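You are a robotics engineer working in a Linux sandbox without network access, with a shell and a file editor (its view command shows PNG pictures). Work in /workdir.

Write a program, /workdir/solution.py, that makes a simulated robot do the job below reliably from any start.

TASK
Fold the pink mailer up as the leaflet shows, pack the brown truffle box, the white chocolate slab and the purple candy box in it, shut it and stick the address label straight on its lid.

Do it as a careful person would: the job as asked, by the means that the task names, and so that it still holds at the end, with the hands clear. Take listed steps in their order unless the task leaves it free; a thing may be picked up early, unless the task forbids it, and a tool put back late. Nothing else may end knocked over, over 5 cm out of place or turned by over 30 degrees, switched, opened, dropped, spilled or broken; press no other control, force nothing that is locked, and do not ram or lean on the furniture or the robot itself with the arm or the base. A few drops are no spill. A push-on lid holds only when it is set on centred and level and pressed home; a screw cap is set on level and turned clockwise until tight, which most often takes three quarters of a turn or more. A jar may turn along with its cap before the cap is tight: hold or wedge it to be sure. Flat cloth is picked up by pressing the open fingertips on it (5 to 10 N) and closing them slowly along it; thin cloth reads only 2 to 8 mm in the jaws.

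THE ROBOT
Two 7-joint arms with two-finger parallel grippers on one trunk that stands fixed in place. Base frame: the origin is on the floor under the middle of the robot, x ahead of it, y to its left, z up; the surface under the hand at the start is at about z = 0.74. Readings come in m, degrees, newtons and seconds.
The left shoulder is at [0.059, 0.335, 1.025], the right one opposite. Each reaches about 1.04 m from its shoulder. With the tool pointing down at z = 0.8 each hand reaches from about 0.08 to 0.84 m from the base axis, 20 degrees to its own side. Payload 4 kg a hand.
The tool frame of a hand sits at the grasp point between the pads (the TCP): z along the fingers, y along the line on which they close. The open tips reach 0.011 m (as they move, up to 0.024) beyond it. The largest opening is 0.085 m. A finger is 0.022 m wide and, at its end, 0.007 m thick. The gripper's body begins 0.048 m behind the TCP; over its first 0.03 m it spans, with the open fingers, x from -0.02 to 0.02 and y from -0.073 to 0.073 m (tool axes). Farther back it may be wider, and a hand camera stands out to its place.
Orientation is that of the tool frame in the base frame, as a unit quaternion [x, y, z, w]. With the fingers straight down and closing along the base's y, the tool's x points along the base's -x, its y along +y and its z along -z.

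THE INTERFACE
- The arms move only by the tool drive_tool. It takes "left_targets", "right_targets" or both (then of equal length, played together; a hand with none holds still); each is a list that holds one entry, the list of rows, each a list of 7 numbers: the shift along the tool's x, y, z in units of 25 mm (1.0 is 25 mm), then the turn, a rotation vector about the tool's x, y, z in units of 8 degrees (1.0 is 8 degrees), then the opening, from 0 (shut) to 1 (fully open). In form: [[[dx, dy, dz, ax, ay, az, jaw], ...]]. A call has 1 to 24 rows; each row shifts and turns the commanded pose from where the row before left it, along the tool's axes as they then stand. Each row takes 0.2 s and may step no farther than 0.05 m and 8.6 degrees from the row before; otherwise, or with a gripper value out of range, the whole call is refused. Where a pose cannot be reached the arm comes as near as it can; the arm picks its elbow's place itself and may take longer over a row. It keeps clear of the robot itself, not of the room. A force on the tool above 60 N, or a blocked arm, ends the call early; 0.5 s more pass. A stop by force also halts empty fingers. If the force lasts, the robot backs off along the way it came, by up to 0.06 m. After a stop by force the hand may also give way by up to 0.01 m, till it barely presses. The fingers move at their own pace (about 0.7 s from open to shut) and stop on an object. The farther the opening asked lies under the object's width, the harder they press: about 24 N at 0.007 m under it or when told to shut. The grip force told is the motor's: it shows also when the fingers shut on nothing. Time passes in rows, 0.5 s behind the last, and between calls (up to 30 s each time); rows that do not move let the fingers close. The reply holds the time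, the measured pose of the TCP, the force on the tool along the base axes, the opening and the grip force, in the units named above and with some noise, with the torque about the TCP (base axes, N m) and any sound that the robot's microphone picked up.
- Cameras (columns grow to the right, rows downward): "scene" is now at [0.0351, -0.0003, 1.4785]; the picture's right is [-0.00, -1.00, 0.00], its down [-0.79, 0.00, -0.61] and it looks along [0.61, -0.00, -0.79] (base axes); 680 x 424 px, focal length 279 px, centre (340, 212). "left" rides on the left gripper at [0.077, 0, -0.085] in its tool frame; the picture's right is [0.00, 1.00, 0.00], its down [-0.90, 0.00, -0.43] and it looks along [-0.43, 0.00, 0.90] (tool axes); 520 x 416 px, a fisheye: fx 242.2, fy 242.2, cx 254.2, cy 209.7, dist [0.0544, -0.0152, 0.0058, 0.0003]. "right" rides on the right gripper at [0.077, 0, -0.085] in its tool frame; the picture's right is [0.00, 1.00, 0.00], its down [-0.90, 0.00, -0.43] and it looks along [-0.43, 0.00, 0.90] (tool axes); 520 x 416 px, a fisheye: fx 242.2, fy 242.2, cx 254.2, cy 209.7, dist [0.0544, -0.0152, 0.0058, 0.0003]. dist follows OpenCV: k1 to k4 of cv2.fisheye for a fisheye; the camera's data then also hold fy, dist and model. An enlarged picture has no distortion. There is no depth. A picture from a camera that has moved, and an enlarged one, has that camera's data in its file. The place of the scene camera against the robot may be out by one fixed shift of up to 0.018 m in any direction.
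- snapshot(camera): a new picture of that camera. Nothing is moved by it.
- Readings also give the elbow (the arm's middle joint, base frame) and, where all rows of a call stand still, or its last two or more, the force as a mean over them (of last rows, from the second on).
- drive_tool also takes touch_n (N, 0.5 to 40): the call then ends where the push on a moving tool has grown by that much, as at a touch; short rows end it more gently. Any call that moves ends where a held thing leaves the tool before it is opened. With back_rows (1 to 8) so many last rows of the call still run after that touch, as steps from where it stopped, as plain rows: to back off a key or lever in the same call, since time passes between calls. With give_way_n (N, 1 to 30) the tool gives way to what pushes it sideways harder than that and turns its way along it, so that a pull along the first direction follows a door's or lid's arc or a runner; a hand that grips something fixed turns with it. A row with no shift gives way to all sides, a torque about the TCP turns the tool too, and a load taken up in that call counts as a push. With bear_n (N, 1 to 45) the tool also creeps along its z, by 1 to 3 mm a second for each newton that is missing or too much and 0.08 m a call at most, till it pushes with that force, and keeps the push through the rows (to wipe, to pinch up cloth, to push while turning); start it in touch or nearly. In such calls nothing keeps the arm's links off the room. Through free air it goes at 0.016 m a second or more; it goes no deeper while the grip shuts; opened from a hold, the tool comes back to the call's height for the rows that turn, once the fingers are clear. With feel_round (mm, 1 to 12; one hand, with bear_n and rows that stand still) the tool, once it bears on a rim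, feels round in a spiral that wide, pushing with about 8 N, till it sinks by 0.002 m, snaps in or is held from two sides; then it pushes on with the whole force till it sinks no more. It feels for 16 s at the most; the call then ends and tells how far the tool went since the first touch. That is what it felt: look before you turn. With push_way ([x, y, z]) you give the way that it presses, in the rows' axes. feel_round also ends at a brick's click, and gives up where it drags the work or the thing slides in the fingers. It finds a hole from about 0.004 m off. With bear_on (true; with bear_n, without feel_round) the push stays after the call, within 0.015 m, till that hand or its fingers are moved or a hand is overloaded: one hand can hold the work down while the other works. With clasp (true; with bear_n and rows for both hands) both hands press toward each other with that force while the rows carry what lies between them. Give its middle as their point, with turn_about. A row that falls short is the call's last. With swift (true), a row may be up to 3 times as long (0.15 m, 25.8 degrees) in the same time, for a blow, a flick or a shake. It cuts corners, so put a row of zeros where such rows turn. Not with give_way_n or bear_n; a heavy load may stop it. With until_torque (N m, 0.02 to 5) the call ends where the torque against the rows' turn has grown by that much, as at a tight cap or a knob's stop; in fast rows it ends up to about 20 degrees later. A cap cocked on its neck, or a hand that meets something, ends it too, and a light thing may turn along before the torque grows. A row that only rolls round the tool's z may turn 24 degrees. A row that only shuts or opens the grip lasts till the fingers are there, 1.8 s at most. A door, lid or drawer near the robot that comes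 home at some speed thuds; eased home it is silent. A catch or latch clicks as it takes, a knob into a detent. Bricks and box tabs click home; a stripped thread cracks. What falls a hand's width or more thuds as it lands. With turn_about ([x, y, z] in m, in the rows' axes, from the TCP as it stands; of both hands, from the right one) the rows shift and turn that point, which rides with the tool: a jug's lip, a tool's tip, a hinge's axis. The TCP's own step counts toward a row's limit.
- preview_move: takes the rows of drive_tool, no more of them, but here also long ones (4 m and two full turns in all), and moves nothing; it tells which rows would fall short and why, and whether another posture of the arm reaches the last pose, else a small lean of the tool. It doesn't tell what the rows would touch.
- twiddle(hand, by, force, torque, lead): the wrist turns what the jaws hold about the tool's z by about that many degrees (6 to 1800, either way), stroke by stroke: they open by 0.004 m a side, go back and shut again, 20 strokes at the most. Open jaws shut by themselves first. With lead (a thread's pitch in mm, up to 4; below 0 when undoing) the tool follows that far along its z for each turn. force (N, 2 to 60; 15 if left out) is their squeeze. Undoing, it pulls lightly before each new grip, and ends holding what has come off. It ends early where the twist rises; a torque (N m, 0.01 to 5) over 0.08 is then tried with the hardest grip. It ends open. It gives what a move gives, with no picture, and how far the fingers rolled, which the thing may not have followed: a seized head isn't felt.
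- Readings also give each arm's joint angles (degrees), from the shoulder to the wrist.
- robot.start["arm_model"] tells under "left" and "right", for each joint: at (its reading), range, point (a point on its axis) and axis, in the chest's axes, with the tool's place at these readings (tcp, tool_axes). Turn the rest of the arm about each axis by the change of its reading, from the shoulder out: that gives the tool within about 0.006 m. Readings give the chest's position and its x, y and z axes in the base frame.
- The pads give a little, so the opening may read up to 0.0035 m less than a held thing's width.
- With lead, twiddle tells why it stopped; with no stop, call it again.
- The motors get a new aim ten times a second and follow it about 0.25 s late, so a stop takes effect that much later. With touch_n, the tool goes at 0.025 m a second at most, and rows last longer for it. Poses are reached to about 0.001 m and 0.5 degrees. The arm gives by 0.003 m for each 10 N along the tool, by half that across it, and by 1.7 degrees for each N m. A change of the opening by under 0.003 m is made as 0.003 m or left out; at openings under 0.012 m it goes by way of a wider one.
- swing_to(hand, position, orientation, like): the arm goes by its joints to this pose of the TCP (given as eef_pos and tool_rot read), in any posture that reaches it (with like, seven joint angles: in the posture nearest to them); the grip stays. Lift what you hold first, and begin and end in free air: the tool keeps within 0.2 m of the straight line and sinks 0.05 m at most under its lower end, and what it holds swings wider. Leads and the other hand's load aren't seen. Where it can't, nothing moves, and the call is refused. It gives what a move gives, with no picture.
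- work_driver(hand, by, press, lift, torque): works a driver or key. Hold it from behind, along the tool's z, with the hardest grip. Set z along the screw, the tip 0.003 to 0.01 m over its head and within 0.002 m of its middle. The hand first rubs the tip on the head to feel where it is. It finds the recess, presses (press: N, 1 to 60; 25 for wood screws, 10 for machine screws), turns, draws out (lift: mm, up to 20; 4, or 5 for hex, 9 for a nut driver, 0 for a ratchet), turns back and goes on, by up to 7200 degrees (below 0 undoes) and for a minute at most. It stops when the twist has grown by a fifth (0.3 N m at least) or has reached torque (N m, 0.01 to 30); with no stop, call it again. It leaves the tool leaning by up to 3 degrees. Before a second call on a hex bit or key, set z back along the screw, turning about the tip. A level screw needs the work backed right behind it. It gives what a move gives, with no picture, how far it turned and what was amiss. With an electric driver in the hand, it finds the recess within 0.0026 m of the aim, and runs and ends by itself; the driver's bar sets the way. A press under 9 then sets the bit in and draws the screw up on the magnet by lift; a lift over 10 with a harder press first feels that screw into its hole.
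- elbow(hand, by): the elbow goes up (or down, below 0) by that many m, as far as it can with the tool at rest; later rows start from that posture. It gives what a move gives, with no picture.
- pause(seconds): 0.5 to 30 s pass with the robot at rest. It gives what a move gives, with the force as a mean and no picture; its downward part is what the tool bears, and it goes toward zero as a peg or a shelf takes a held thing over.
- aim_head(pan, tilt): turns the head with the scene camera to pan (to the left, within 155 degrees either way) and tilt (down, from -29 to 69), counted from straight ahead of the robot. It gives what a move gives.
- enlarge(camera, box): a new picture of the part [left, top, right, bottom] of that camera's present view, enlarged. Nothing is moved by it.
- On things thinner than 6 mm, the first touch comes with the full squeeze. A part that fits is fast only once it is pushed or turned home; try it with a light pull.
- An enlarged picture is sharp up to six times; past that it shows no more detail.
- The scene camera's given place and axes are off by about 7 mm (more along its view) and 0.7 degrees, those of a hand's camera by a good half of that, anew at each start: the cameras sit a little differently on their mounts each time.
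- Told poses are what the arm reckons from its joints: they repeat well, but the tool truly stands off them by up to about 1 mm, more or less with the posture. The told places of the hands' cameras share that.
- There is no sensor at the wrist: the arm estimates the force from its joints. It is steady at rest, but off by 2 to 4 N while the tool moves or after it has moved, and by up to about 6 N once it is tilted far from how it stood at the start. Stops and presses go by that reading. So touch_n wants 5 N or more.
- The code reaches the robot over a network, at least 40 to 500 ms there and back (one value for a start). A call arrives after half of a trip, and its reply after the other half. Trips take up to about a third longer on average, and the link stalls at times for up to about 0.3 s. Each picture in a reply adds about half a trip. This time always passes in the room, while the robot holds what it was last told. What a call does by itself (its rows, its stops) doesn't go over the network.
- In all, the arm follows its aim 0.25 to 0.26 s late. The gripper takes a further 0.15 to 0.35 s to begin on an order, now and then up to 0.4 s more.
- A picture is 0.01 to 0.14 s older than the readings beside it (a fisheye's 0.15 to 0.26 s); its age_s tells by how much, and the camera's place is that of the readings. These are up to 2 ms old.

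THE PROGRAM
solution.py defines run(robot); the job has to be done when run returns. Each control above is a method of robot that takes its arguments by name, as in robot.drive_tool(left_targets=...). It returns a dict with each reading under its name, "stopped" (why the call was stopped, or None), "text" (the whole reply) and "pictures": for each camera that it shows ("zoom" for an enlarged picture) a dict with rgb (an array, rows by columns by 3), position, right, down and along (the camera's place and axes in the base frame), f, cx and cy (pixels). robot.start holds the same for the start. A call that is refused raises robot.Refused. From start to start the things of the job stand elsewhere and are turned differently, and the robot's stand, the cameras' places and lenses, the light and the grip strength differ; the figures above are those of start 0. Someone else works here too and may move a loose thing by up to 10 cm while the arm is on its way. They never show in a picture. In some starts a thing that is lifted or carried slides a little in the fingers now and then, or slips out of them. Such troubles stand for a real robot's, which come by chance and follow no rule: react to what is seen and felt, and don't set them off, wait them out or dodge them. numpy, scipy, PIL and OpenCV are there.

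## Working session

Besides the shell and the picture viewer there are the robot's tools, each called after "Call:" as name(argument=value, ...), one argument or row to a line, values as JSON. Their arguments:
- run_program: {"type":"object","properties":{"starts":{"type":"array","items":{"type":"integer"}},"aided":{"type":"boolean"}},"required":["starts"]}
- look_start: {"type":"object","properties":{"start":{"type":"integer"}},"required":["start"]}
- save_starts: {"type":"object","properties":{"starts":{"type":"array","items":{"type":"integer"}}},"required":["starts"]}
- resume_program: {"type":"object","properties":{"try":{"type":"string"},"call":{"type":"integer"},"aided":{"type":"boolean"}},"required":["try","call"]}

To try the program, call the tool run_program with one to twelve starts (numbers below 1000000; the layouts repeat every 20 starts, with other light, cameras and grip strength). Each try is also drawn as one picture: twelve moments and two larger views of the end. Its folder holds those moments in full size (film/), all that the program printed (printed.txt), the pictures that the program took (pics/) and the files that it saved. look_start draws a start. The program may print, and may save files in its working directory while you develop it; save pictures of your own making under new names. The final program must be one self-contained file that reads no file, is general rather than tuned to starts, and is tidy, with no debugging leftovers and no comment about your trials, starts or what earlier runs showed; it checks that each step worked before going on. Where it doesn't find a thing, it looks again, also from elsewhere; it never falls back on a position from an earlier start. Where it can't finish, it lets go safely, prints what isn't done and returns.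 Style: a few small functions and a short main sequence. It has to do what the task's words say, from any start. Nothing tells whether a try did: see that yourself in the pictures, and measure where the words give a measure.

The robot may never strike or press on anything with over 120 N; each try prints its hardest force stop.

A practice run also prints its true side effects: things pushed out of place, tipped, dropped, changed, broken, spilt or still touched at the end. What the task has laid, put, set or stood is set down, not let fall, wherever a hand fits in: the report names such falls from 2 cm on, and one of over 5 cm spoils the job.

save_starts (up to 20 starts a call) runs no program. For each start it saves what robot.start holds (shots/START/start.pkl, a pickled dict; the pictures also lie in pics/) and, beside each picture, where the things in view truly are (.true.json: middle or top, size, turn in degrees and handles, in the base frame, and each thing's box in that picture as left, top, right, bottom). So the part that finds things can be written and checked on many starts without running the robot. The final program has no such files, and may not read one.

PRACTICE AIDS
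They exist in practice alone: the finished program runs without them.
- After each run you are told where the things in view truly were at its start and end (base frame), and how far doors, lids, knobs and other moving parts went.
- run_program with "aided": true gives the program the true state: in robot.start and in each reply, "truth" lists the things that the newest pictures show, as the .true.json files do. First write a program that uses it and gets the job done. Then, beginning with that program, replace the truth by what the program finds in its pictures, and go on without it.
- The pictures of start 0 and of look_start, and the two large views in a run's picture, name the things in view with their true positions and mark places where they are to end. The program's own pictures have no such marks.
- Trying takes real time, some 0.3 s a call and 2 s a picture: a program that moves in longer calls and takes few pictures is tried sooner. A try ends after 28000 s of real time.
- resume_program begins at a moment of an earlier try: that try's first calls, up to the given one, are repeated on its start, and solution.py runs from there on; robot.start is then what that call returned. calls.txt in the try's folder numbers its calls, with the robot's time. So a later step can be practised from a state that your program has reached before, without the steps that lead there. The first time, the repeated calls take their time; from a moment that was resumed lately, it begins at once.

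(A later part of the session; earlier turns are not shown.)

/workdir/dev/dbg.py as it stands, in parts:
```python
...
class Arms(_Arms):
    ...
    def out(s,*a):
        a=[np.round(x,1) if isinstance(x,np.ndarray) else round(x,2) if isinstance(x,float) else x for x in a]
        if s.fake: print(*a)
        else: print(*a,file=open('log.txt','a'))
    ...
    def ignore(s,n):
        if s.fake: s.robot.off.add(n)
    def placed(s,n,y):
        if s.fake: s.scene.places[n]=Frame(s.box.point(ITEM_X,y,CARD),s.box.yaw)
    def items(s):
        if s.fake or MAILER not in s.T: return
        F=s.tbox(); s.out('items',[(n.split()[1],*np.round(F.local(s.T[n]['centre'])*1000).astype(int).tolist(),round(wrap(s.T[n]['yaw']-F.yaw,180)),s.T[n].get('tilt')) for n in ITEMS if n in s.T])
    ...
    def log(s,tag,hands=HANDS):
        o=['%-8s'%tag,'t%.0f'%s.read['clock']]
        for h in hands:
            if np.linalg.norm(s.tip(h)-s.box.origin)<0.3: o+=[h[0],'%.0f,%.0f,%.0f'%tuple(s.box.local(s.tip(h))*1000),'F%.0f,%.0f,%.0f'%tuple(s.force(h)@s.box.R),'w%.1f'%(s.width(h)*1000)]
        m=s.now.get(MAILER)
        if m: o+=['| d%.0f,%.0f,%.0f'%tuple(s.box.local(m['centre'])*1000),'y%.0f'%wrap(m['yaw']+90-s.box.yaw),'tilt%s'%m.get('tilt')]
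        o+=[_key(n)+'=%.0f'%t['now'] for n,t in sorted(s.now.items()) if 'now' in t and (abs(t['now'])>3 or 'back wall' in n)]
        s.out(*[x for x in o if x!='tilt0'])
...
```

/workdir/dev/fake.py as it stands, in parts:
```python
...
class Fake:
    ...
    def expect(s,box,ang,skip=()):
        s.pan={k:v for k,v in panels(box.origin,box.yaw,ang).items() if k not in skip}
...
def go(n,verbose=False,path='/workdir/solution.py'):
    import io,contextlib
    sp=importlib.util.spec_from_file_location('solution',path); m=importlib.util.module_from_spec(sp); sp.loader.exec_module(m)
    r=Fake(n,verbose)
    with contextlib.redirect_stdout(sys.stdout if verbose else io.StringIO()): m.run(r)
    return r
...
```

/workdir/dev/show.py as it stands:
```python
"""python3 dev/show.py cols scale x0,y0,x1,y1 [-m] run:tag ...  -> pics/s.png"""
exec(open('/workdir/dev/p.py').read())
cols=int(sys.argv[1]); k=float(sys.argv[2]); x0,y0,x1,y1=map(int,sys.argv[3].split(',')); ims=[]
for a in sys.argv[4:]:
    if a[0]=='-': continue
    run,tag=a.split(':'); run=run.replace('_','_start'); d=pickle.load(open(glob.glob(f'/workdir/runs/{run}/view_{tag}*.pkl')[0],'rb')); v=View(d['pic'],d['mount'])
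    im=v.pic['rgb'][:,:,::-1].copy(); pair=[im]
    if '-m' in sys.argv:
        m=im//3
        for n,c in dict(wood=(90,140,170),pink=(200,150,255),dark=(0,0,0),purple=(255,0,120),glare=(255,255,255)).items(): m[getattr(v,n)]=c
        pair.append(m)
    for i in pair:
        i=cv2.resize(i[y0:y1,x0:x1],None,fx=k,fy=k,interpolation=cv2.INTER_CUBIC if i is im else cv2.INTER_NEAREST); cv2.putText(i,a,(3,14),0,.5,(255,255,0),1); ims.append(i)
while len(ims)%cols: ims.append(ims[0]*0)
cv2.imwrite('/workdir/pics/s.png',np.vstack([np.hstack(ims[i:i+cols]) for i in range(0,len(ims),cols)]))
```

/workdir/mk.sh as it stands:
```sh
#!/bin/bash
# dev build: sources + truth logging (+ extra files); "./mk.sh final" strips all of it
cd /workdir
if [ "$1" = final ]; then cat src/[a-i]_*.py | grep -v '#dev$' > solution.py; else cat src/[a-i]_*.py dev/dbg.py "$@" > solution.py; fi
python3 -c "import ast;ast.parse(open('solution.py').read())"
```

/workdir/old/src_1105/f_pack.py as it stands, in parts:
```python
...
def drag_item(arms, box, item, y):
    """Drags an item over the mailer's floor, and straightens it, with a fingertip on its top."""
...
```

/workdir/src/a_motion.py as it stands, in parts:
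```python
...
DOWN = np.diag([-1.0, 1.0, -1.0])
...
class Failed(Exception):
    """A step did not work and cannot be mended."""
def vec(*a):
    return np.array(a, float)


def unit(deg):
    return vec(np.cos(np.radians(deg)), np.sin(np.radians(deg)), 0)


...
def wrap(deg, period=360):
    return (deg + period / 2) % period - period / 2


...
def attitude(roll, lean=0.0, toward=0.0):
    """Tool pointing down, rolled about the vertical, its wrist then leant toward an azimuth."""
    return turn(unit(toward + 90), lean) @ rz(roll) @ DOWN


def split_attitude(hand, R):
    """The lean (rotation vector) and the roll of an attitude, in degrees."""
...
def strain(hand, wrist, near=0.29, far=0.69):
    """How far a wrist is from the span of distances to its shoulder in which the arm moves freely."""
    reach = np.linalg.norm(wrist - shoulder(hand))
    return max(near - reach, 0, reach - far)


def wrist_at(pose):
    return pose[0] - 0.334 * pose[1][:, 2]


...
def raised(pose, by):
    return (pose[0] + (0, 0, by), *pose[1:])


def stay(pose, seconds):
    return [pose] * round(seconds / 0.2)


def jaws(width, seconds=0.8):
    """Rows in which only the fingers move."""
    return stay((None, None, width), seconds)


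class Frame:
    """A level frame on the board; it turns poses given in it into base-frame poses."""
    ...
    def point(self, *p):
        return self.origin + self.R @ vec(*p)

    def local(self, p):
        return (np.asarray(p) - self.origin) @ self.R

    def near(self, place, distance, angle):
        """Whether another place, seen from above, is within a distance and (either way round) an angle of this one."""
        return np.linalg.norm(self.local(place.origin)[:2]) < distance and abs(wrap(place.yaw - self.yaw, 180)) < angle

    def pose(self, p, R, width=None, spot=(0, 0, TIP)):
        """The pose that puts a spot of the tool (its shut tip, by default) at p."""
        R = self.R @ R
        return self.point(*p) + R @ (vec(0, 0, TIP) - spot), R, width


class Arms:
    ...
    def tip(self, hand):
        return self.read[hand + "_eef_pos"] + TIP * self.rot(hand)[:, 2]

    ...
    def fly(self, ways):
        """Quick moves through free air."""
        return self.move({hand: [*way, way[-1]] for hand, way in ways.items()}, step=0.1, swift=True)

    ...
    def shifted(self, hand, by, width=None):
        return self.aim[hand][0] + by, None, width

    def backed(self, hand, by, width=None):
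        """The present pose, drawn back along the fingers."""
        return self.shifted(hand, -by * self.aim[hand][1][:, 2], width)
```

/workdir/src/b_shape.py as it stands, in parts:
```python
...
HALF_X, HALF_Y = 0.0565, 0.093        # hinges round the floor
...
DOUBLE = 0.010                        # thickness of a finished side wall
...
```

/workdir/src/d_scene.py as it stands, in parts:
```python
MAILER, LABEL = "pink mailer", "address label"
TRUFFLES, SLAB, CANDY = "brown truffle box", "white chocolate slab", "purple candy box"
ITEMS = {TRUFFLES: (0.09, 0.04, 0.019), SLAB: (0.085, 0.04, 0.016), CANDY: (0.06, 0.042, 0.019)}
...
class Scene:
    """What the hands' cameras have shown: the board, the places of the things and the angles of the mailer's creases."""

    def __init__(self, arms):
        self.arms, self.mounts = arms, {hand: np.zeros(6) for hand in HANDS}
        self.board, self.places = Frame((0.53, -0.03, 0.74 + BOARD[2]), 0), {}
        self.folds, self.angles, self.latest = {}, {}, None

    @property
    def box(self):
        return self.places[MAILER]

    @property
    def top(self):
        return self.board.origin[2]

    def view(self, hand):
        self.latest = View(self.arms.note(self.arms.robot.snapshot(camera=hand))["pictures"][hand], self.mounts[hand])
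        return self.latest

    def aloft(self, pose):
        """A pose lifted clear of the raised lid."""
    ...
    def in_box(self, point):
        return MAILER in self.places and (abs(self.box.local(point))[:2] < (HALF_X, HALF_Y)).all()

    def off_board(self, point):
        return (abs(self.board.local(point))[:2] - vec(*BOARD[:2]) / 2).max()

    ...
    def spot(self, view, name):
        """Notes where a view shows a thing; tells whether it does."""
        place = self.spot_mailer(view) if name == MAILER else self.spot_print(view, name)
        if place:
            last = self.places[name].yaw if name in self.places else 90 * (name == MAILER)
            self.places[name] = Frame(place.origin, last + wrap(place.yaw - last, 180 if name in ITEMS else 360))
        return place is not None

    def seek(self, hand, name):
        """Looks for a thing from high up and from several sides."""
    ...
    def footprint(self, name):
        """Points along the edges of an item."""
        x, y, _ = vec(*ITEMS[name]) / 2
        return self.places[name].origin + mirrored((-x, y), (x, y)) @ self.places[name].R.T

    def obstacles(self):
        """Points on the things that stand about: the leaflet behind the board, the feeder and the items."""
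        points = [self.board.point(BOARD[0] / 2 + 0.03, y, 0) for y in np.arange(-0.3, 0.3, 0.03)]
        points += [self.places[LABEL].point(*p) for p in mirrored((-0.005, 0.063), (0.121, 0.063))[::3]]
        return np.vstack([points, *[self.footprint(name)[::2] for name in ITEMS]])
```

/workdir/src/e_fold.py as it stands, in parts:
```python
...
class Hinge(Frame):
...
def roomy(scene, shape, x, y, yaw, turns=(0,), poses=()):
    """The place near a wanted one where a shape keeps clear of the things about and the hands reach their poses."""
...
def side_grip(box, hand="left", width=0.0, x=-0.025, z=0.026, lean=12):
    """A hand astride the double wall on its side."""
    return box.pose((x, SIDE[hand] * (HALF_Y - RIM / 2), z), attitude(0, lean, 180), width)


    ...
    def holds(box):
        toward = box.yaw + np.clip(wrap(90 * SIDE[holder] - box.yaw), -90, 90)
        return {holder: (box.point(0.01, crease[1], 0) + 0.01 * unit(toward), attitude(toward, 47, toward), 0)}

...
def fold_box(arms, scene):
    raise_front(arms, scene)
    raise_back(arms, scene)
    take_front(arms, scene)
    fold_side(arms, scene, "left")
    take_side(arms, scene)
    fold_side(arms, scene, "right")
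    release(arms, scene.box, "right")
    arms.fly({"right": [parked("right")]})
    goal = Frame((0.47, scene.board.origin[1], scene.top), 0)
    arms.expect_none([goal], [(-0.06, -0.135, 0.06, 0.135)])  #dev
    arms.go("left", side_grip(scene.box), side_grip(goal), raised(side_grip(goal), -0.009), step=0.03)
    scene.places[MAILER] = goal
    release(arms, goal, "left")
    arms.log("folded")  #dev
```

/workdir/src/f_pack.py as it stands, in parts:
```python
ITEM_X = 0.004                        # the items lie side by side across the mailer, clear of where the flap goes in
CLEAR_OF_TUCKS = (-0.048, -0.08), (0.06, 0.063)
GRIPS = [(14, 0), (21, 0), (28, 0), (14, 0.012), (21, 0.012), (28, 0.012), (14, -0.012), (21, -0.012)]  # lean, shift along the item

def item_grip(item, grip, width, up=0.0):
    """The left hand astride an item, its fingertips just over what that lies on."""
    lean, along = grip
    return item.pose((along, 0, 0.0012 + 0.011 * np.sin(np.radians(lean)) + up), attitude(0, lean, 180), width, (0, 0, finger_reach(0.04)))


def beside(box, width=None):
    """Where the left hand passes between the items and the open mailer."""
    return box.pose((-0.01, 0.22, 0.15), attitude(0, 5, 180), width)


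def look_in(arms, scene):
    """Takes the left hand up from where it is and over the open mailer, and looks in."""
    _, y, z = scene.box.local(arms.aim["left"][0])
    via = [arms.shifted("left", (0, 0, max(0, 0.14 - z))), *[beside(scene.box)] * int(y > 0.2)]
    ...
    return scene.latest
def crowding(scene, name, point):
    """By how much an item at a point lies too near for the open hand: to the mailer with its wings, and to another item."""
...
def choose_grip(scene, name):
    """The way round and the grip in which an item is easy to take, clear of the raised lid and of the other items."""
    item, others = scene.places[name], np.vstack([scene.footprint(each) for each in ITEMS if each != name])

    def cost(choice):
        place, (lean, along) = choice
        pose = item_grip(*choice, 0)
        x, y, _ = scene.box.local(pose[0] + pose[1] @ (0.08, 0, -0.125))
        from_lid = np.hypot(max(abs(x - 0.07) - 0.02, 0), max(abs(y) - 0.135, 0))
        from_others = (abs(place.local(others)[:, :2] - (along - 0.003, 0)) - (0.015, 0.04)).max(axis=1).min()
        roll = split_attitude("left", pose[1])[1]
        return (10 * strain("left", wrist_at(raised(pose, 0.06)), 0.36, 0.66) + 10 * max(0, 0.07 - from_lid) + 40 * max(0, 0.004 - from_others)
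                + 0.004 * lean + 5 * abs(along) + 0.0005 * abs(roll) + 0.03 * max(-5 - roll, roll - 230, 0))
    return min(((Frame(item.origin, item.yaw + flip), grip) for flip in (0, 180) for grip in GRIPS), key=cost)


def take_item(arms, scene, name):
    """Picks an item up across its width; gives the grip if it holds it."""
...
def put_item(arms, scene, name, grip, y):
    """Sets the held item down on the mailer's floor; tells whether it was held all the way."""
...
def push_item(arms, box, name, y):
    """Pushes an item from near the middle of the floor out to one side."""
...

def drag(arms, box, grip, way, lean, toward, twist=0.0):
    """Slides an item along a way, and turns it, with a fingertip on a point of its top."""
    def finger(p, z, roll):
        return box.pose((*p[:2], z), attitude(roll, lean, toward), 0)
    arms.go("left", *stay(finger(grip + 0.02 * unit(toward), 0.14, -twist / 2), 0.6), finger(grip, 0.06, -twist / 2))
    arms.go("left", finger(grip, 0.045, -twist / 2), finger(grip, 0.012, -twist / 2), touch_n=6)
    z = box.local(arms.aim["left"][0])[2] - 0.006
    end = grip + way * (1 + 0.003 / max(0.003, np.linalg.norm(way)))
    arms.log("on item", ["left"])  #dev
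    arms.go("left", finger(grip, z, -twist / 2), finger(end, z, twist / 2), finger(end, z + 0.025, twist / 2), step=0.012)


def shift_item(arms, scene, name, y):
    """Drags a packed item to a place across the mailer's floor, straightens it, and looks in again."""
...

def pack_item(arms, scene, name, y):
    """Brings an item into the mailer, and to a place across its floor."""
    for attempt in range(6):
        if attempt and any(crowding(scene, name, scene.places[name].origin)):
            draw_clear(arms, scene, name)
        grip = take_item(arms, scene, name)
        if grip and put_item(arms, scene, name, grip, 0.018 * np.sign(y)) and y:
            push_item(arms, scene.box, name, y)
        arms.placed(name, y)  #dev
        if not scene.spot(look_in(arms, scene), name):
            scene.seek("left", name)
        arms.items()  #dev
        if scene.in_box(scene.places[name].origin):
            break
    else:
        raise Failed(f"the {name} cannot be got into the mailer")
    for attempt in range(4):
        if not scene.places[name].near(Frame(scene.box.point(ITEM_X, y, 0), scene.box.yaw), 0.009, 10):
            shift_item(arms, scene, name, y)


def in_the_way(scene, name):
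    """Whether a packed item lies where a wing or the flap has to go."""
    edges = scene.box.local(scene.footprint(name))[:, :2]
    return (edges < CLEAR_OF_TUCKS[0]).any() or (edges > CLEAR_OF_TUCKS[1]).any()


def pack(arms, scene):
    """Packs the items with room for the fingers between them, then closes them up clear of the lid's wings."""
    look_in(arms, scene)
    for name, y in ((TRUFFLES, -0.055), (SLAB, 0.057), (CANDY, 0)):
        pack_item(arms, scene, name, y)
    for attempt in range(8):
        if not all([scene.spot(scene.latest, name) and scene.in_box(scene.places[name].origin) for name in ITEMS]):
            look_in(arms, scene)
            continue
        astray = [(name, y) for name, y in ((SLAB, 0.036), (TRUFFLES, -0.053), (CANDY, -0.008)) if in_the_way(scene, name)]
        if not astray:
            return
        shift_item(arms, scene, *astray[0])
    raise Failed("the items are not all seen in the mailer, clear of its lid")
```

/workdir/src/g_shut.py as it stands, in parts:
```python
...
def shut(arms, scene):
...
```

```bash
cd /workdir; python3 dev/show.py 3 0.9 0,0,520,416 051_55:20 051_55:21 051_55:22 051_55:23 051_55:24 051_55:25; cat dev/p.py | head -20
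```

```text
import pickle,sys,time,glob
sys.path.insert(0,'/workdir/dev')
for f in ('a_motion','b_shape','c_see','d_scene'): exec(open(f'/workdir/src/{f}.py').read())
from layouts import layout
def load(run,tag): return pickle.load(open(f'/workdir/runs/{run}/view_{tag}.pkl','rb'))
def tbox(T): m=T['pink mailer']; return Frame((*m['centre'][:2],.748),m['yaw']+90)
def err(b,T): t=tbox(T); return '%5.1f %5.1f %5.1f'%(*(t.local(b.origin)*1000)[:2],wrap(b.yaw-t.yaw))
def overlay(view,box,angles,k=2,span=3):
    im=cv2.resize(view.pic['rgb'],None,fx=k,fy=k,interpolation=cv2.INTER_CUBIC)[:,:,::-1].copy(); F=faces(box,angles,view.eye)
    found,n,seen,_=card_edges(view,F,span); P=view.pixels(np.vstack(F))
    for p in P: cv2.circle(im,tuple(((p+.5)*k-.5).round().astype(int)),0,(255,0,0),-1)
    for i,q,nn in zip(found,seen,n):
        d=(q-P[i])@nn; cv2.line(im,tuple(((P[i]+.5)*k-.5).round().astype(int)),tuple(((P[i]+5*d*nn+.5)*k-.5).round().astype(int)),(0,120,0) if d>0 else (0,0,255),1)
    return im
```

View /workdir/pics/s.png

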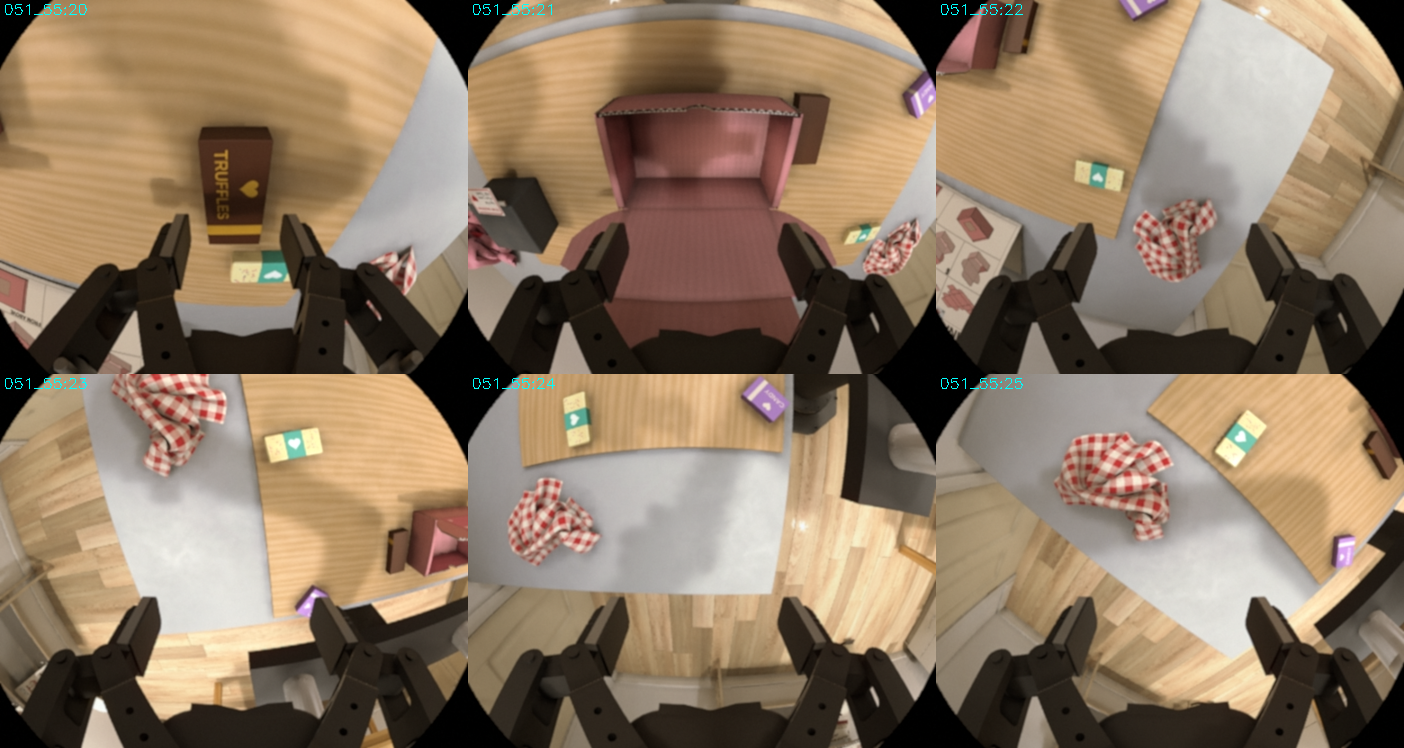

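```bash
cd /workdir; cp -r src old/src_1215; python3 - <<'E'
import re
p='src/f_pack.py'; s=open(p).read()
a=s.index('def drag('); b=s.index('def in_the_way')
new='''def drag_item(arms, scene, name, y):
    """Slides a packed item to a place across the floor, and straightens it, with a fingertip on its top."""
    box, item = scene.box, scene.places[name]
    start = box.local(item.origin) * (1, 1, 0)
    way, outmost = (ITEM_X, y, 0) - start, vec(start[0], max(start[1], y, key=abs), 0)
    grip = start + np.clip(outmost, (-0.025, -0.051, 0), (0.025, 0.051, 0)) - outmost
    end = grip + way * (1 + 0.003 / max(0.003, np.linalg.norm(way)))
    toward, twist = -np.copysign(152, outmost[1]), np.clip(wrap(box.yaw - item.yaw, 180), -30, 30) / 2

    def finger(p, z, roll):
        return box.pose((*p[:2], z), attitude(roll, 20, toward), 0)
    arms.go("left", *stay(finger(grip + 0.02 * unit(toward), 0.14, -twist), 0.6), finger(grip, 0.06, -twist))
    arms.go("left", finger(grip, 0.045, -twist), finger(grip, 0.012, -twist), touch_n=6)
    z = box.local(arms.aim["left"][0])[2] - 0.006
    arms.log("on item", ["left"])  #dev
    arms.go("left", finger(grip, z, -twist), finger(end, z, twist), finger(end, z + 0.025, twist), step=0.012)
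    arms.placed(name, y)  #dev
    scene.spot(look_in(arms, scene), name)
    arms.items()  #dev


def move_mailer(arms, scene, goal):
    """Takes the open mailer by its left wall and slides it, with what is in it, to a place."""
    def grip(box, width=0.0, z=0.036):
        return side_grip(box, width=width, z=z)
    look_in(arms, scene)
    box, moving = scene.box, [MAILER, *scene.packed()]
    arms.expect("LOW LWT LIW LFE LBE")  #dev
    arms.go("left", *stay(grip(box, 0.03, 0.14), 0.4), grip(box, 0.03), *stay(grip(box), 1.0))
    arms.log("by wall", ["left"])  #dev
    if arms.holds("left", DOUBLE):
        arms.go("left", grip(goal), grip(goal), step=0.02)
        for name in moving:
            scene.places[name] = Frame(goal.point(*box.local(scene.places[name].origin)), scene.places[name].yaw + goal.yaw - box.yaw)
    arms.expect("LOW LWT LIW LFE LBE")  #dev
    arms.go("left", *jaws(0.025, 0.6), arms.backed("left", 0.1))
    look_in(arms, scene)
    arms.log("moved", ["left"])  #dev


def push_clear(arms, scene, name):
    """Pushes an item that lies too near another one lengthwise into the open, by its end."""
    item, half = scene.places[name], ITEMS[name][0] / 2
    others = np.vstack([scene.footprint(each) for each in ITEMS if each != name])

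    def cost(choice):
        place, far = choice
        x, y, _ = place.local(others).T
        in_lane = (abs(y) < 0.018) & (x > -half - 0.03) & (x < half + far)
        end = place.point(far, 0, 0)
        return far + 0.2 * in_lane.any() + 8 * (sum(crowding(scene, name, end)) + crowding(scene, name, place.point(-half - 0.02, 0, 0))[0]
                                                + max(0, scene.off_board(end) + 0.04))
    place, far = min(((Frame(item.origin, item.yaw + flip), far) for flip in (0, 180) for far in (0.03, 0.05, 0.07, 0.09)), key=cost)

    def finger(x, z):
        return place.point(x - half - 0.012, 0, z), attitude(place.yaw % 180, 10, 135), 0
    arms.out("push clear", place.yaw, far)  #dev
    arms.fly({"left": [beside(scene.box, 0), finger(-0.008, 0.15)]})
    arms.ignore(name)  #dev
    if arms.go("left", finger(-0.008, 0.035), finger(-0.008, 0.007), touch_n=8):
        arms.go("left", finger(far, 0.007), finger(far - 0.008, 0.007), step=0.012)
        scene.places[name] = Frame(place.point(far, 0, 0), item.yaw)
    arms.go("left", arms.shifted("left", (0, 0, 0.12)))


def make_room(arms, scene, name):
    """Parts an item from the mailer, or from another item, if it lies too near for the hand."""
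    by_mailer, by_item = crowding(scene, name, scene.places[name].origin)
    if by_mailer:
        move_mailer(arms, scene, roomy(scene, PACK_ROOM, *scene.box.origin[:2], 0))
    elif by_item:
        push_clear(arms, scene, name)


def pack_item(arms, scene, name, y):
    """Brings an item into the mailer, and to a place across its floor."""
    for attempt in range(6):
        if attempt:
            make_room(arms, scene, name)
        grip = take_item(arms, scene, name)
        if grip and put_item(arms, scene, name, grip, 0.018 * np.sign(y)) and y:
            push_item(arms, scene.box, name, y)
        scene.places[name] = Frame((*arms.tip("left")[:2], scene.top), scene.places[name].yaw)
        arms.placed(name, y)  #dev
        if not scene.spot(look_in(arms, scene), name):
            scene.seek("left", name)
        arms.items()  #dev
        if name in scene.packed():
            break
    else:
        raise Failed(f"the {name} cannot be got into the mailer")
    for attempt in range(4):
        if not scene.places[name].near(Frame(scene.box.point(ITEM_X, y, 0), scene.box.yaw), 0.009, 10):
            drag_item(arms, scene, name, y)


'''
s=s[:a]+new+s[b:]
s=s.replace('shift_item(arms, scene, *astray[0])','drag_item(arms, scene, *astray[0])')
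s=s.replace('''        pack_item(arms, scene, name, y)
    for attempt in range(8):
        if not all([scene.spot(scene.latest, name) and scene.in_box(scene.places[name].origin) for name in ITEMS]):''','''        pack_item(arms, scene, name, y)
    if not scene.box.near(scene.middle, 0.025, 8):
        move_mailer(arms, scene, scene.middle)
    for attempt in range(8):
        if not all([scene.spot(scene.latest, name) and name in scene.packed() for name in ITEMS]):''')
s=s.replace('GRIPS = [','PACK_ROOM = [(-0.11, -0.135, 0.11, 0.165)]\nGRIPS = [',1)
open(p,'w').write(s)
p='src/d_scene.py'; s=open(p).read()
s=s.replace('''    def view(self, hand):''','''    @property
    def middle(self):
        """Where the folded mailer stands while it is packed and shut."""
        return Frame((0.47, self.board.origin[1], self.top), 0)

    def view(self, hand):''',1)
s=s.replace('''    def off_board(self, point):''','''    def packed(self):
        return [name for name in ITEMS if self.in_box(self.places[name].origin)]

    def off_board(self, point):''',1)
s=s.replace('''*[self.footprint(name)[::2] for name in ITEMS]])''','''*[self.footprint(name)[::2] for name in ITEMS if name not in self.packed()]])''')
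s=s.replace('the feeder and the items."""','the feeder and the loose items."""')
open(p,'w').write(s)
p='src/e_fold.py'; s=open(p).read()
s=s.replace('goal = Frame((0.47, scene.board.origin[1], scene.top), 0)','goal = scene.middle')
open(p,'w').write(s)
E
cat dev/fake.py; cat dev/aim.py
```

```text
"""Offline stand-in for the robot: kinematics, clearances, time. usage: python3 dev/fake.py starts [-v]"""
import sys,pickle,inspect,importlib.util,numpy as np
sys.path.insert(0,'/workdir/dev')
from scipy.spatial.transform import Rotation as Rot
import kin
from layouts import layout,ITEMS
V=lambda *a:np.array(a,float)
def rz(d): return Rot.from_euler('z',d,degrees=True).as_matrix()
def ry(d): return Rot.from_euler('y',d,degrees=True).as_matrix()
def ext(w): return float(np.interp(w,[0,.02,.034,.05,.065,.075,.085],[.024,.0238,.023,.0208,.0176,.0147,.011]))
_c={}
def hand_boxes(w):
    k=round(w,3)
    if k in _c: return _c[k]
    e=ext(w); f=w/0.085; B=[]
    def box(n,x0,x1,y0,y1,z0,z1): B.append((n,V((x0+x1)/2,(y0+y1)/2,(z0+z1)/2),np.eye(3),np.abs(V(x1-x0,y1-y0,z1-z0))/2))
    def link(hx,a,b,r):
        d=V(0,b[0]-a[0],b[1]-a[1]); L=np.linalg.norm(d); d/=L; x=V(1,0,0)
        B.append(('link',V(0,(a[0]+b[0])/2,(a[1]+b[1])/2),np.stack([x,np.cross(d,x),d],1),V(hx,r,L/2+r)))
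    for s in (1,-1):
        box('tip',-.011,.011,s*w/2,s*(w/2+.0065),e-.0375,e); box('tip',-.008,.008,s*w/2,s*(w/2+.0125),e-.04,e-.007)
        box('knuckle',-.014,.014,s*(w/2+.002),s*(w/2+.028),e-.054,e-.04)
        k2=(s*(.056+.009*f**.6),-.063-.025*f)
        link(.014,(s*(w/2+.024),e-.049),k2,.0065); link(.019,(s*(w/2+.0075),e-.044),(s*.013,-.079),.006); link(.008,k2,(s*.031,-.085),.007)
    box('palm',-.02,.02,-.04,.04,-.1,-.065); box('palm',-.015,.015,-.022,.022,-.07,-.049)
    for a in (0,45):
        B.append(('body',V(0,0,-.15),rz(a),V(.034,.034,.05))); B.append(('wrist',V(0,0,-.28),rz(a),V(.04,.04,.08)))
    box('block',-.056,-.03,-.016,.016,-.121,-.083); box('cam',.06,.097,-.014,.014,-.117,-.083); box('cam',.03,.07,-.006,.006,-.127,-.1); box('cam',.03,.078,-.046,.046,-.17,-.135)
    _c[k]=([b[0] for b in B],np.array([b[1] for b in B]),np.array([b[2] for b in B]),np.array([b[3] for b in B])); return _c[k]
_g=np.array([(x,y,z) for x in (-1,0,1) for y in (-1,0,1) for z in (-1,-.5,0,.5,1) if max(abs(x),abs(y),abs(z))==1],float)
def world(p,R,w):
    n,c,Q,s=hand_boxes(w); return n,p+c@R.T,R@Q,s
def pts(B): n,c,Q,s=B; return c[:,None]+np.einsum('bij,bpj->bpi',Q,_g[None]*s[:,None])
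def dist(B,P):
    """distance of every box to the nearest of the points"""
    n,c,Q,s=B; d=np.abs(np.einsum('bpi,bij->bpj',P[None]-c[:,None],Q))-s[:,None]
    return (np.linalg.norm(np.maximum(d,0),axis=2)+np.minimum(d.max(2),0)).min(1)
def one(c,size,yaw): return ['x'],V(*c)[None],rz(yaw)[None],V(*size)[None]/2
def gap(A,B):
    PA=pts(A); d=np.minimum(dist(A,pts(B).reshape(-1,3)),[dist(B,p).min() for p in PA]) if len(B[0])==1 else dist(A,pts(B).reshape(-1,3))
    i=d.argmin(); return d[i],A[0][i]
def poly_pts(poly,h=0.006):
    import cv2
    poly=np.array(poly,np.float32); lo,hi=poly.min(0),poly.max(0)
    P=[(x,y) for x in np.arange(lo[0],hi[0],0.011) for y in np.arange(lo[1],hi[1],0.011) if cv2.pointPolygonTest(poly,(float(x),float(y)),False)>0]
    for a,b in zip(poly,np.roll(poly,-1,0)):
        P+=list(np.linspace(a,b,int(np.linalg.norm(b-a)/h)+2))
    return np.c_[np.array(P),np.zeros(len(P))]
def rect(l,w): return [(0,-w),(l,-w),(l,w),(0,w)]
# name: parent, origin in parent, outward azimuth in parent, outline (x outward)
PAN={'FW':(None,(-.0565,0),180,rect(.0625,.09)),'BW':(None,(.0565,0),0,rect(.0635,.09)),'L':('BW',(.0635,0),0,rect(.109,.082)),'TF':('L',(.109,0),0,[(0,-.078),(.04,-.078),(.056,-.062),(.056,.062),(.04,.078),(0,.078)])}
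for c,s in (('L',1),('R',-1)):
    ear=lambda k:[(0,k*.0025),(.05,k*.0025),(.05,k*.0445),(.028,k*.058),(0,k*.0595)]
    PAN[c+'FE']=('FW',(0,-s*.09),-90*s,ear(s)); PAN[c+'BE']=('BW',(0,s*.09),90*s,ear(-s))
    PAN[c+'LW']=('L',(0,s*.082),90*s,[(0,-s*.002),(.035,-s*.022),(.053,-s*.048),(.053,-s*.084),(0,-s*.102)])
    PAN[c+'OW']=(None,(0,s*.093),90*s,rect(.063,.0565)); PAN[c+'WT']=(c+'OW',(.063,0),0,rect(.007,.054)); PAN[c+'IW']=(c+'WT',(.007,0),0,rect(.062,.052))
PP={k:poly_pts(v[3]) for k,v in PAN.items()}
def panels(origin,yaw,ang):
    T={None:(V(*origin)+(0,0,.0015),rz(yaw))}; out={}
    for k,(par,o,az,_) in PAN.items():
        p,R=T[par]; T[k]=(p+R@V(*o,0),R@rz(az)@ry(-ang.get(k,0))); out[k]=T[k][0]+PP[k]@T[k][1].T
    return out
class Refused(Exception): pass
class Fake:
    Refused=Refused; fake=True
    def __init__(s,n,verbose=False):
        s.start=pickle.load(open(f'/workdir/shots/{n%20}/start.pkl','rb')); s.T=layout(n%20); s.start['truth']=list(s.T.values()); s.v=verbose; s.n=n
        s.t=0; s.q={}; s.p={}; s.R={}; s.w={}; s.warn={}; s.pan={}; s.calls=0; s.off=set(); s.log=[]
        for h in ('left','right'):
            s.q[h]=V(*s.start[h+'_joint angles']); s.p[h]=V(*s.start[h+'_eef_pos']); s.R[h]=Rot.from_quat(s.start[h+'_tool_rot']).as_matrix(); s.w[h]=0.085
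        s.obs={k:one(s.T[k]['centre'],np.maximum(s.T[k]['size'],.002),s.T[k]['yaw']) for k in (*ITEMS,'label feeder','address label')}
        b=s.T['parcel board']['centre']; s.obs['leaflet']=one((b[0]+.29,b[1]-.03,.89),(.04,.36,.3),0)
    def expect(s,box,ang,skip=()):
        s.pan={k:v for k,v in panels(box.origin,box.yaw,ang).items() if k not in skip}
    def slide(s,places,shape):
        sh=np.array(shape)
        for k,B in s.obs.items():
            if k in s.off or k=='address label': continue
            P=pts(B).reshape(-1,3)
            for p in places:
                l=p.local(P)[:,None,:2]; s.flag(s.where(),'card-'+k,np.maximum(sh[:,:2]-l,l-sh[:,2:]).max(2).min()*1000,6)
    def where(s):
        f=[x for x in inspect.stack(0) if x.filename.endswith('solution.py') and x.function not in ('move','go','fly','note','<listcomp>','run','<dictcomp>','<lambda>','expect_none','sweep','approach','park')]
        return '/'.join(f'{x.function}:{x.lineno}' for x in f[::-1][-2:]) or 'top:%d'%([x.lineno for x in inspect.stack(0) if x.function in ('run','fold_box')]+[0])[0]
    def flag(s,w,key,val,lim):
        if val<lim: s.warn[w,key]=min(val,s.warn.get((w,key),9e9))
    def reply(s):
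        r=dict(stopped=None,text='',clock=s.t,truth=list(s.T.values()),pictures={})
        for h in s.p:
            r.update({h+'_eef_pos':s.p[h].copy(),h+'_tool_rot':Rot.from_matrix(s.R[h]).as_quat(),h+'_contact_force':[0,0,20],h+'_moment':[0,0,0],h+'_gripper_width':s.w[h],h+'_gripper_force':0,h+'_joint angles':s.q[h].copy()})
        return r
    def lift(s,by): s.p['left']=s.p['left']+(0,0,by); return s.p['left'].copy()
    def pause(s,seconds): s.t+=seconds+.2; return s.reply()
    def snapshot(s,camera): r=s.reply(); r['pictures']={camera:s.start['pictures'][camera]}; s.t+=.3; return r
    def enlarge(s,camera,box): return s.reply()
    def swing_to(s,hand,position,orientation,like):
        s.p[hand]=V(*position); s.R[hand]=Rot.from_quat(orientation).as_matrix(); s.q[hand],e=kin.ik(hand,s.p[hand],s.R[hand],like); s.t+=3; s.flag(s.where(),'swing IK',-e*1000,-2); return s.reply()
    def aim_head(s,pan,tilt): return s.reply()
    def check(s,w,hands):
        W={h:world(s.p[h],s.R[h],s.w[h]) for h in s.p}
        if np.linalg.norm(s.p['left']-s.p['right'])<.45:
            d,n=gap(W['left'],W['right']); d2,n2=gap(W['right'],W['left']); s.flag(w,f'hands {n}/{n2}',min(d,d2)*1000,8)
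        J={h:kin.fk(h,s.q[h])[2] for h in s.p}
        seg=lambda h:np.vstack([np.linspace(J[h][3],J[h][5],8),np.linspace(J[h][5],J[h][6],4)])
        s.flag(w,'arms',np.linalg.norm(seg('left')[:,None]-seg('right')[None],axis=2).min()*1000,135)
        for h in hands:
            q=s.q[h]; lo,hi=np.array(kin.AM[h]['range']).T; m=np.minimum(q-lo,hi-q)
            s.flag(w,f'{h} j{m.argmin()+1} margin',m.min(),4); s.flag(w,f'{h} j2',q[1],8); s.flag(w,f'{h} j4',q[3],20)
            s.flag(w,f'{h} elbow z',J[h][3][2]*1000,900)
            P=pts(W[h]); z=P[:,:,2].min(1); body=[i for i,n in enumerate(W[h][0]) if n!='tip']
            s.flag(w,f'{h} low',(z[body].min()-.751)*1000,3)
            for k,B in s.obs.items():
                if k not in s.off and np.linalg.norm(B[1][0]-s.p[h])<.4:
                    d,n=gap(W[h],B); s.flag(w,f'{h} {n}-{k}',d*1000,10)
            for k,Pp in s.pan.items():
                if np.linalg.norm(Pp.mean(0)-s.p[h])<.3:
                    d=dist(W[h],Pp)-.0015
                    if np.ptp(Pp[:,2])<.001 and Pp[0,2]<.752: d=d+9*np.array([n=='tip' for n in W[h][0]])
                    i=d.argmin(); s.flag(w,f'{h} {W[h][0][i]}-{k}',d[i]*1000,2.5)
    def drive_tool(s,left_targets=None,right_targets=None,swift=False,touch_n=None,**o):
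        T={h:t[0] for h,t in (('left',left_targets),('right',right_targets)) if t}; w=s.where(); s.calls+=1
        n=len(next(iter(T.values()))); assert 1<=n<=24 and all(len(t)==n for t in T.values())
        for i in range(n):
            dt=.2; moved=[]
            for h,t in T.items():
                r=V(*t[i]); d=r[:3]*.025; a=r[3:6]*8; k=3 if swift else 1
                assert np.linalg.norm(d)<=.05*k+1e-9 and np.linalg.norm(a)<=8.6*k and 0<=r[6]<=1,(w,r)
                if np.abs(r[:6]).max()<1e-9:
                    if abs(r[6]*.085-s.w[h])>1e-4 and n==1: dt=.9
                    if abs(r[6]*.085-s.w[h])<1e-4: continue
                moved.append(h)
                s.p[h]=s.p[h]+s.R[h]@d; s.R[h]=s.R[h]@Rot.from_rotvec(a,degrees=True).as_matrix(); s.w[h]=r[6]*.085
                q,e=kin.ik(h,s.p[h],s.R[h],s.q[h],it=25); s.flag(w,f'{h} IK',-e*1000,-2)
                dt=max(dt,np.abs(q-s.q[h]).max()/60); s.q[h]=q
                if touch_n: dt=max(dt,np.linalg.norm(d)/.025)
            s.t+=dt
            if moved: s.check(w,moved)
        s.t+=.7; s.log.append((w,s.t,{h:s.q[h].round().astype(int).tolist() for h in T}))
        if s.v: print(s.calls,'%.0f'%s.t,*s.log[-1][::2])
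        return s.reply()
def go(n,verbose=False,path='/workdir/solution.py'):
    import io,contextlib
    sp=importlib.util.spec_from_file_location('solution',path); m=importlib.util.module_from_spec(sp); sp.loader.exec_module(m)
    r=Fake(n,verbose)
    with contextlib.redirect_stdout(sys.stdout if verbose else io.StringIO()): m.run(r)
    return r
def _job(n):
    r=go(n,'-v' in sys.argv); return n,r.t,r.warn
if __name__=='__main__':
    import multiprocessing as mp
    starts=range(20) if sys.argv[1]=='all' else [int(x) for x in sys.argv[1].split(',')]
    with mp.Pool(2) as pool: res=pool.map(_job,starts,1) if len(starts)>1 else [_job(starts[0])]
    print('time',[int(t) for n,t,w in res]); A={}
    import re
    for n,t,w in res:
        bad=0
        for (wh,k),v in w.items():
            A.setdefault((wh if '-l' in sys.argv else re.sub(r':\d+','',wh),k),{}).setdefault(n,[]).append((v,wh))
            bad+='IK' in k and v<-60 or 'j2' in k and v<-20
            if bad>1: break
    for (w,k),l in list(A.items())[:70]:
        o=sorted((min(v),n) for n,v in l.items())
        print(o[0][0][1],'|',k,'%.0f'%o[0][0][0],[n for v,n in o] if len(l)<len(res) else 'ALL')
import sys,glob
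# python3 dev/aim.py <run> <call>  -> appends the program's state at that call to solution.py
d=sorted(glob.glob('runs/'+sys.argv[1]+'*'))[-1]
t=[float(l.split()[1]) for l in open(d+'/calls.txt') if l.split()[0]==sys.argv[2]][0]
A=[eval(l.replace('np.float64','')) for l in open(d+'/aims.txt')]
i=max(i for i,x in enumerate(A) if x['clock']<=t+0.06); st=dict(A[min(i+1,len(A)-1)],aim=A[i]['aim'])
open('solution.py','a').write('\nRESUME=%r\n'%st); print(t,A[i]['clock'])
```

```bash
cd /workdir; python3 - <<'E'
p='src/f_pack.py'; s=open(p).read()
a=s.index('def push_clear('); b=s.index('def make_room')
new='''def push_clear(arms, scene, name):
    """Pushes an item that lies too near another one lengthwise into the open."""
    item, behind, others = scene.places[name], -ITEMS[name][0] / 2 - 0.022, scene.footprints(name)

    def fingers(place, far, up):
        return item_grip(place, (14, behind + far), 0.012, up)

    def cost(choice):
        place, far = choice
        x, y, _ = place.local(others).T
        in_lane = ((abs(y) < 0.018) & (x > behind - 0.015) & (x < far)).any()
        crowded = sum(crowding(scene, name, place.point(far, 0, 0))) + crowding(scene, name, place.point(behind, 0, 0))[0]
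        return far + 0.2 * in_lane + 8 * (crowded + max(0, scene.off_board(place.point(far, 0, 0)) + 0.04)
                                          + max(strain("left", wrist_at(fingers(place, at, 0.06))) for at in (0, far)))
    place, far = min(((Frame(item.origin, item.yaw + flip), far) for flip in (0, 180) for far in (0.03, 0.05, 0.07, 0.09)), key=cost)
    arms.out("push clear", place.yaw, far)  #dev
    arms.fly({"left": [beside(scene.box, 0.012), fingers(place, 0, 0.15)]})
    arms.ignore(name)  #dev
    if arms.go("left", fingers(place, 0, 0.035)) and arms.go("left", fingers(place, 0, 0.005), touch_n=8):
        arms.go("left", fingers(place, far + 0.011, 0.005), fingers(place, far, 0.005), step=0.012)
        scene.places[name] = Frame(place.point(far, 0, 0), item.yaw)
    arms.go("left", arms.shifted("left", (0, 0, 0.12)))


'''
s=s[:a]+new+s[b:]
s=s.replace("item, others = scene.places[name], np.vstack([scene.footprint(each) for each in ITEMS if each != name])","item, others = scene.places[name], scene.footprints(name)")
open(p,'w').write(s)
p='src/d_scene.py'; s=open(p).read()
s=s.replace('''    def obstacles(self):''','''    def footprints(self, but):
        return np.vstack([self.footprint(name) for name in ITEMS if name != but])

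    def obstacles(self):''',1)
open(p,'w').write(s)
E
cat > dev/crowd.py <<'E'

# practice only: sets items down against the mailer's wall or against another item, to exercise the recovery
_put=put_item; DROPPED=set()
def put_item(arms,scene,name,grip,y):
    if name in DROPPED: return _put(arms,scene,name,grip,y)
    DROPPED.add(name); rng=np.random.default_rng(int(arms.read['clock']*1000)); box=scene.box; L,W,_=ITEMS[name]
    rest=[n for n in ITEMS if n not in DROPPED]; kind=rng.choice(['wall','side','tee']) if rest else 'wall'
    if name==SLAB and rng.random()<.5: kind='wall'
    if kind=='wall': spot=Frame(box.point(-0.02,HALF_Y+W/2+0.016,0),box.yaw); goal=Frame(spot.point(0,-0.006,0),spot.yaw)
    else:
        o=scene.places[rest[0]]; cands=[]
        for f in (0,180):
            for sgn in (1,-1):
                if kind=='side': cands.append(Frame(o.point(rng.uniform(-.02,.02),sgn*(W/2+ITEMS[rest[0]][1]/2+0.014),0),o.yaw+f))
                else: cands.append(Frame(o.point(sgn*(ITEMS[rest[0]][0]/2+W/2+0.014),0,0),o.yaw+90+f))
        def c(s):
            p=item_grip(s,grip,0); roll=split_attitude('left',p[1])[1]
            return 10*strain('left',wrist_at(raised(p,.06)),.36,.66)+.03*max(-5-roll,roll-230,0)+10*max(0,scene.off_board(s.origin)+.05)+10*sum(crowding(scene,name,s.origin)[:1])+sum(10*max(0,.09-np.linalg.norm(scene.places[n].origin-s.origin)) for n in rest[1:])
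        spot=min(cands,key=c)
    arms.out('SET DOWN',name,kind,box.local(spot.origin)*1000)
    arms.go("left",*[item_grip(spot,grip,None,up) for up in (.13,.03,.003)],carrying=True)
    arms.go("left",*jaws(W+.004),item_grip(spot,grip,None,.13))
    if arms.fake:
        _p=arms.placed
        def once(n,y): arms.placed=_p; scene.places[n]=spot
        arms.placed=once
    return False
E
./mk.sh dev/crowd.py; time python3 dev/fake.py all 2>&1 | grep -v "^fold_box\|^raise_\|^shut\|^stick\|^take_edge\|^fold_side\|^take_lid\|^tuck" | head -60
```

```text
time [520, 525, 515, 500, 499, 515, 514, 514, 493, 523, 489, 510, 514, 485, 504, 486, 509, 503, 511, 505]
pack_item:1207/put_item:1615 | left knuckle-LWT -1 [11, 16, 2, 19, 6, 18, 4, 13, 5, 10, 8, 14, 15, 3, 12, 7, 0]
pack_item:1207/put_item:1615 | left knuckle-LFE -7 ALL
pack_item:1207/put_item:1615 | left link-LOW -4 [11, 13, 3, 10, 7, 15, 0, 4, 6, 9, 12, 5, 19, 17, 18, 16, 14]
pack_item:1207/put_item:1615 | left link-LWT -7 ALL
pack_item:1207/put_item:1615 | left link-LIW -8 ALL
pack_item:1207/put_item:1616 | left knuckle-LOW -5 ALL
pack_item:1207/put_item:1616 | left knuckle-LIW -8 ALL
pack_item:1207/put_item:1616 | left tip-LFE 1 ALL
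pack_item:1207/put_item:1616 | left tip-LOW -0 ALL
pack_item:1207/put_item:1616 | left tip-LWT -0 ALL
pack_item:1207/put_item:1615 | left j4 19 [0]
pack_item:1207/put_item:1615 | left tip-purple candy box -8 [7, 1, 0, 17, 9]
pack_item:1211/look_in:1042 | left j4 2 [3, 0]
pack_item:1206/take_item:1075 | left j4 2 [0]
pack_item:1206/take_item:1075 | left IK -217 [0]
pack_item:1206/take_item:1075 | left j4 margin 0 [0]
pack_item:1207/put_item:1616 | left tip-white chocolate slab -1 [5, 4, 7, 18, 9, 8, 16, 1, 12, 2, 19, 17, 6, 11]
make_room:1198/push_clear:1186 | left cam-TF -2 [1]
make_room:1198/push_clear:1186 | left cam-L -5 [1]
make_room:1198/push_clear:1186 | left cam-LLW -14 [1]
fetch_label:1412/take_label:1392 | right tip-label feeder 7 [15, 13, 2, 18, 7, 6, 8, 16, 5, 17, 4, 9, 10, 19, 1, 3, 12, 14, 11]
pack_item:1206/take_item:1081 | left tip-white chocolate slab 5 [5, 9, 2, 6]
pack_item:1206/take_item:1075 | left j7 margin 0 [19, 2]
make_room:1196/move_mailer:1159 | left tip-FW -8 [15, 13, 16, 2, 19, 10, 8, 4]
sweep60 | arms 98 [11, 3, 14]
sweep75 | arms 98 [11, 3, 14]
sweep92 | arms 98 [11, 3, 14]
make_room:1196/move_mailer:1159 | left block-L -8 [14, 3]
make_room:1196/move_mailer:1159 | left block-TF -6 [3, 14]
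make_room:1196/move_mailer:1159 | left block-LLW -6 [14, 3]
make_room:1196/move_mailer:1159 | left tip-BW -4 [3, 14]
make_room:1196/move_mailer:1159 | left link-LLW -6 [3, 14]
make_room:1196/move_mailer:1159 | left body-L -15 [14, 3]
make_room:1196/move_mailer:1159 | left body-TF -19 [3, 14]
make_room:1196/move_mailer:1159 | left palm-LLW -14 [3, 14]
move_mailer:1164/look_in:1042 | left IK -32 [3]
move_mailer:1164/look_in:1042 | left j4 margin 0 [3]
move_mailer:1164/look_in:1042 | left j4 2 [3]
put_item:1599/put_item:1110 | left j4 13 [3]
pack_item:1211/look_in:1042 | left IK -50 [3]
pack_item:1211/look_in:1042 | left j4 margin 0 [3]
pack_item:1207/put_item:1615 | left tip-LLW 1 [4]
make_room:1198/push_clear:1187 | left tip-purple candy box -9 [7, 17]
pack_item:1206/take_item:1081 | left tip-purple candy box 3 [18, 9]
pack_item:1206/take_item:1081 | left cam-LLW -3 [9]
make_room:1198/push_clear:1184 | left j2 7 [11]
pack_item:1207/put_item:1616 | left link-FW -7 [11]
make_room:1198/push_clear:1189 | left link-LLW 1 [16]
make_room:1198/push_clear:1184 | left j7 margin 1 [19]
make_room:1198/push_clear:1186 | left j4 margin 4 [19]
real	2m39.324s
user	5m13.077s
sys	0m0.337s
```

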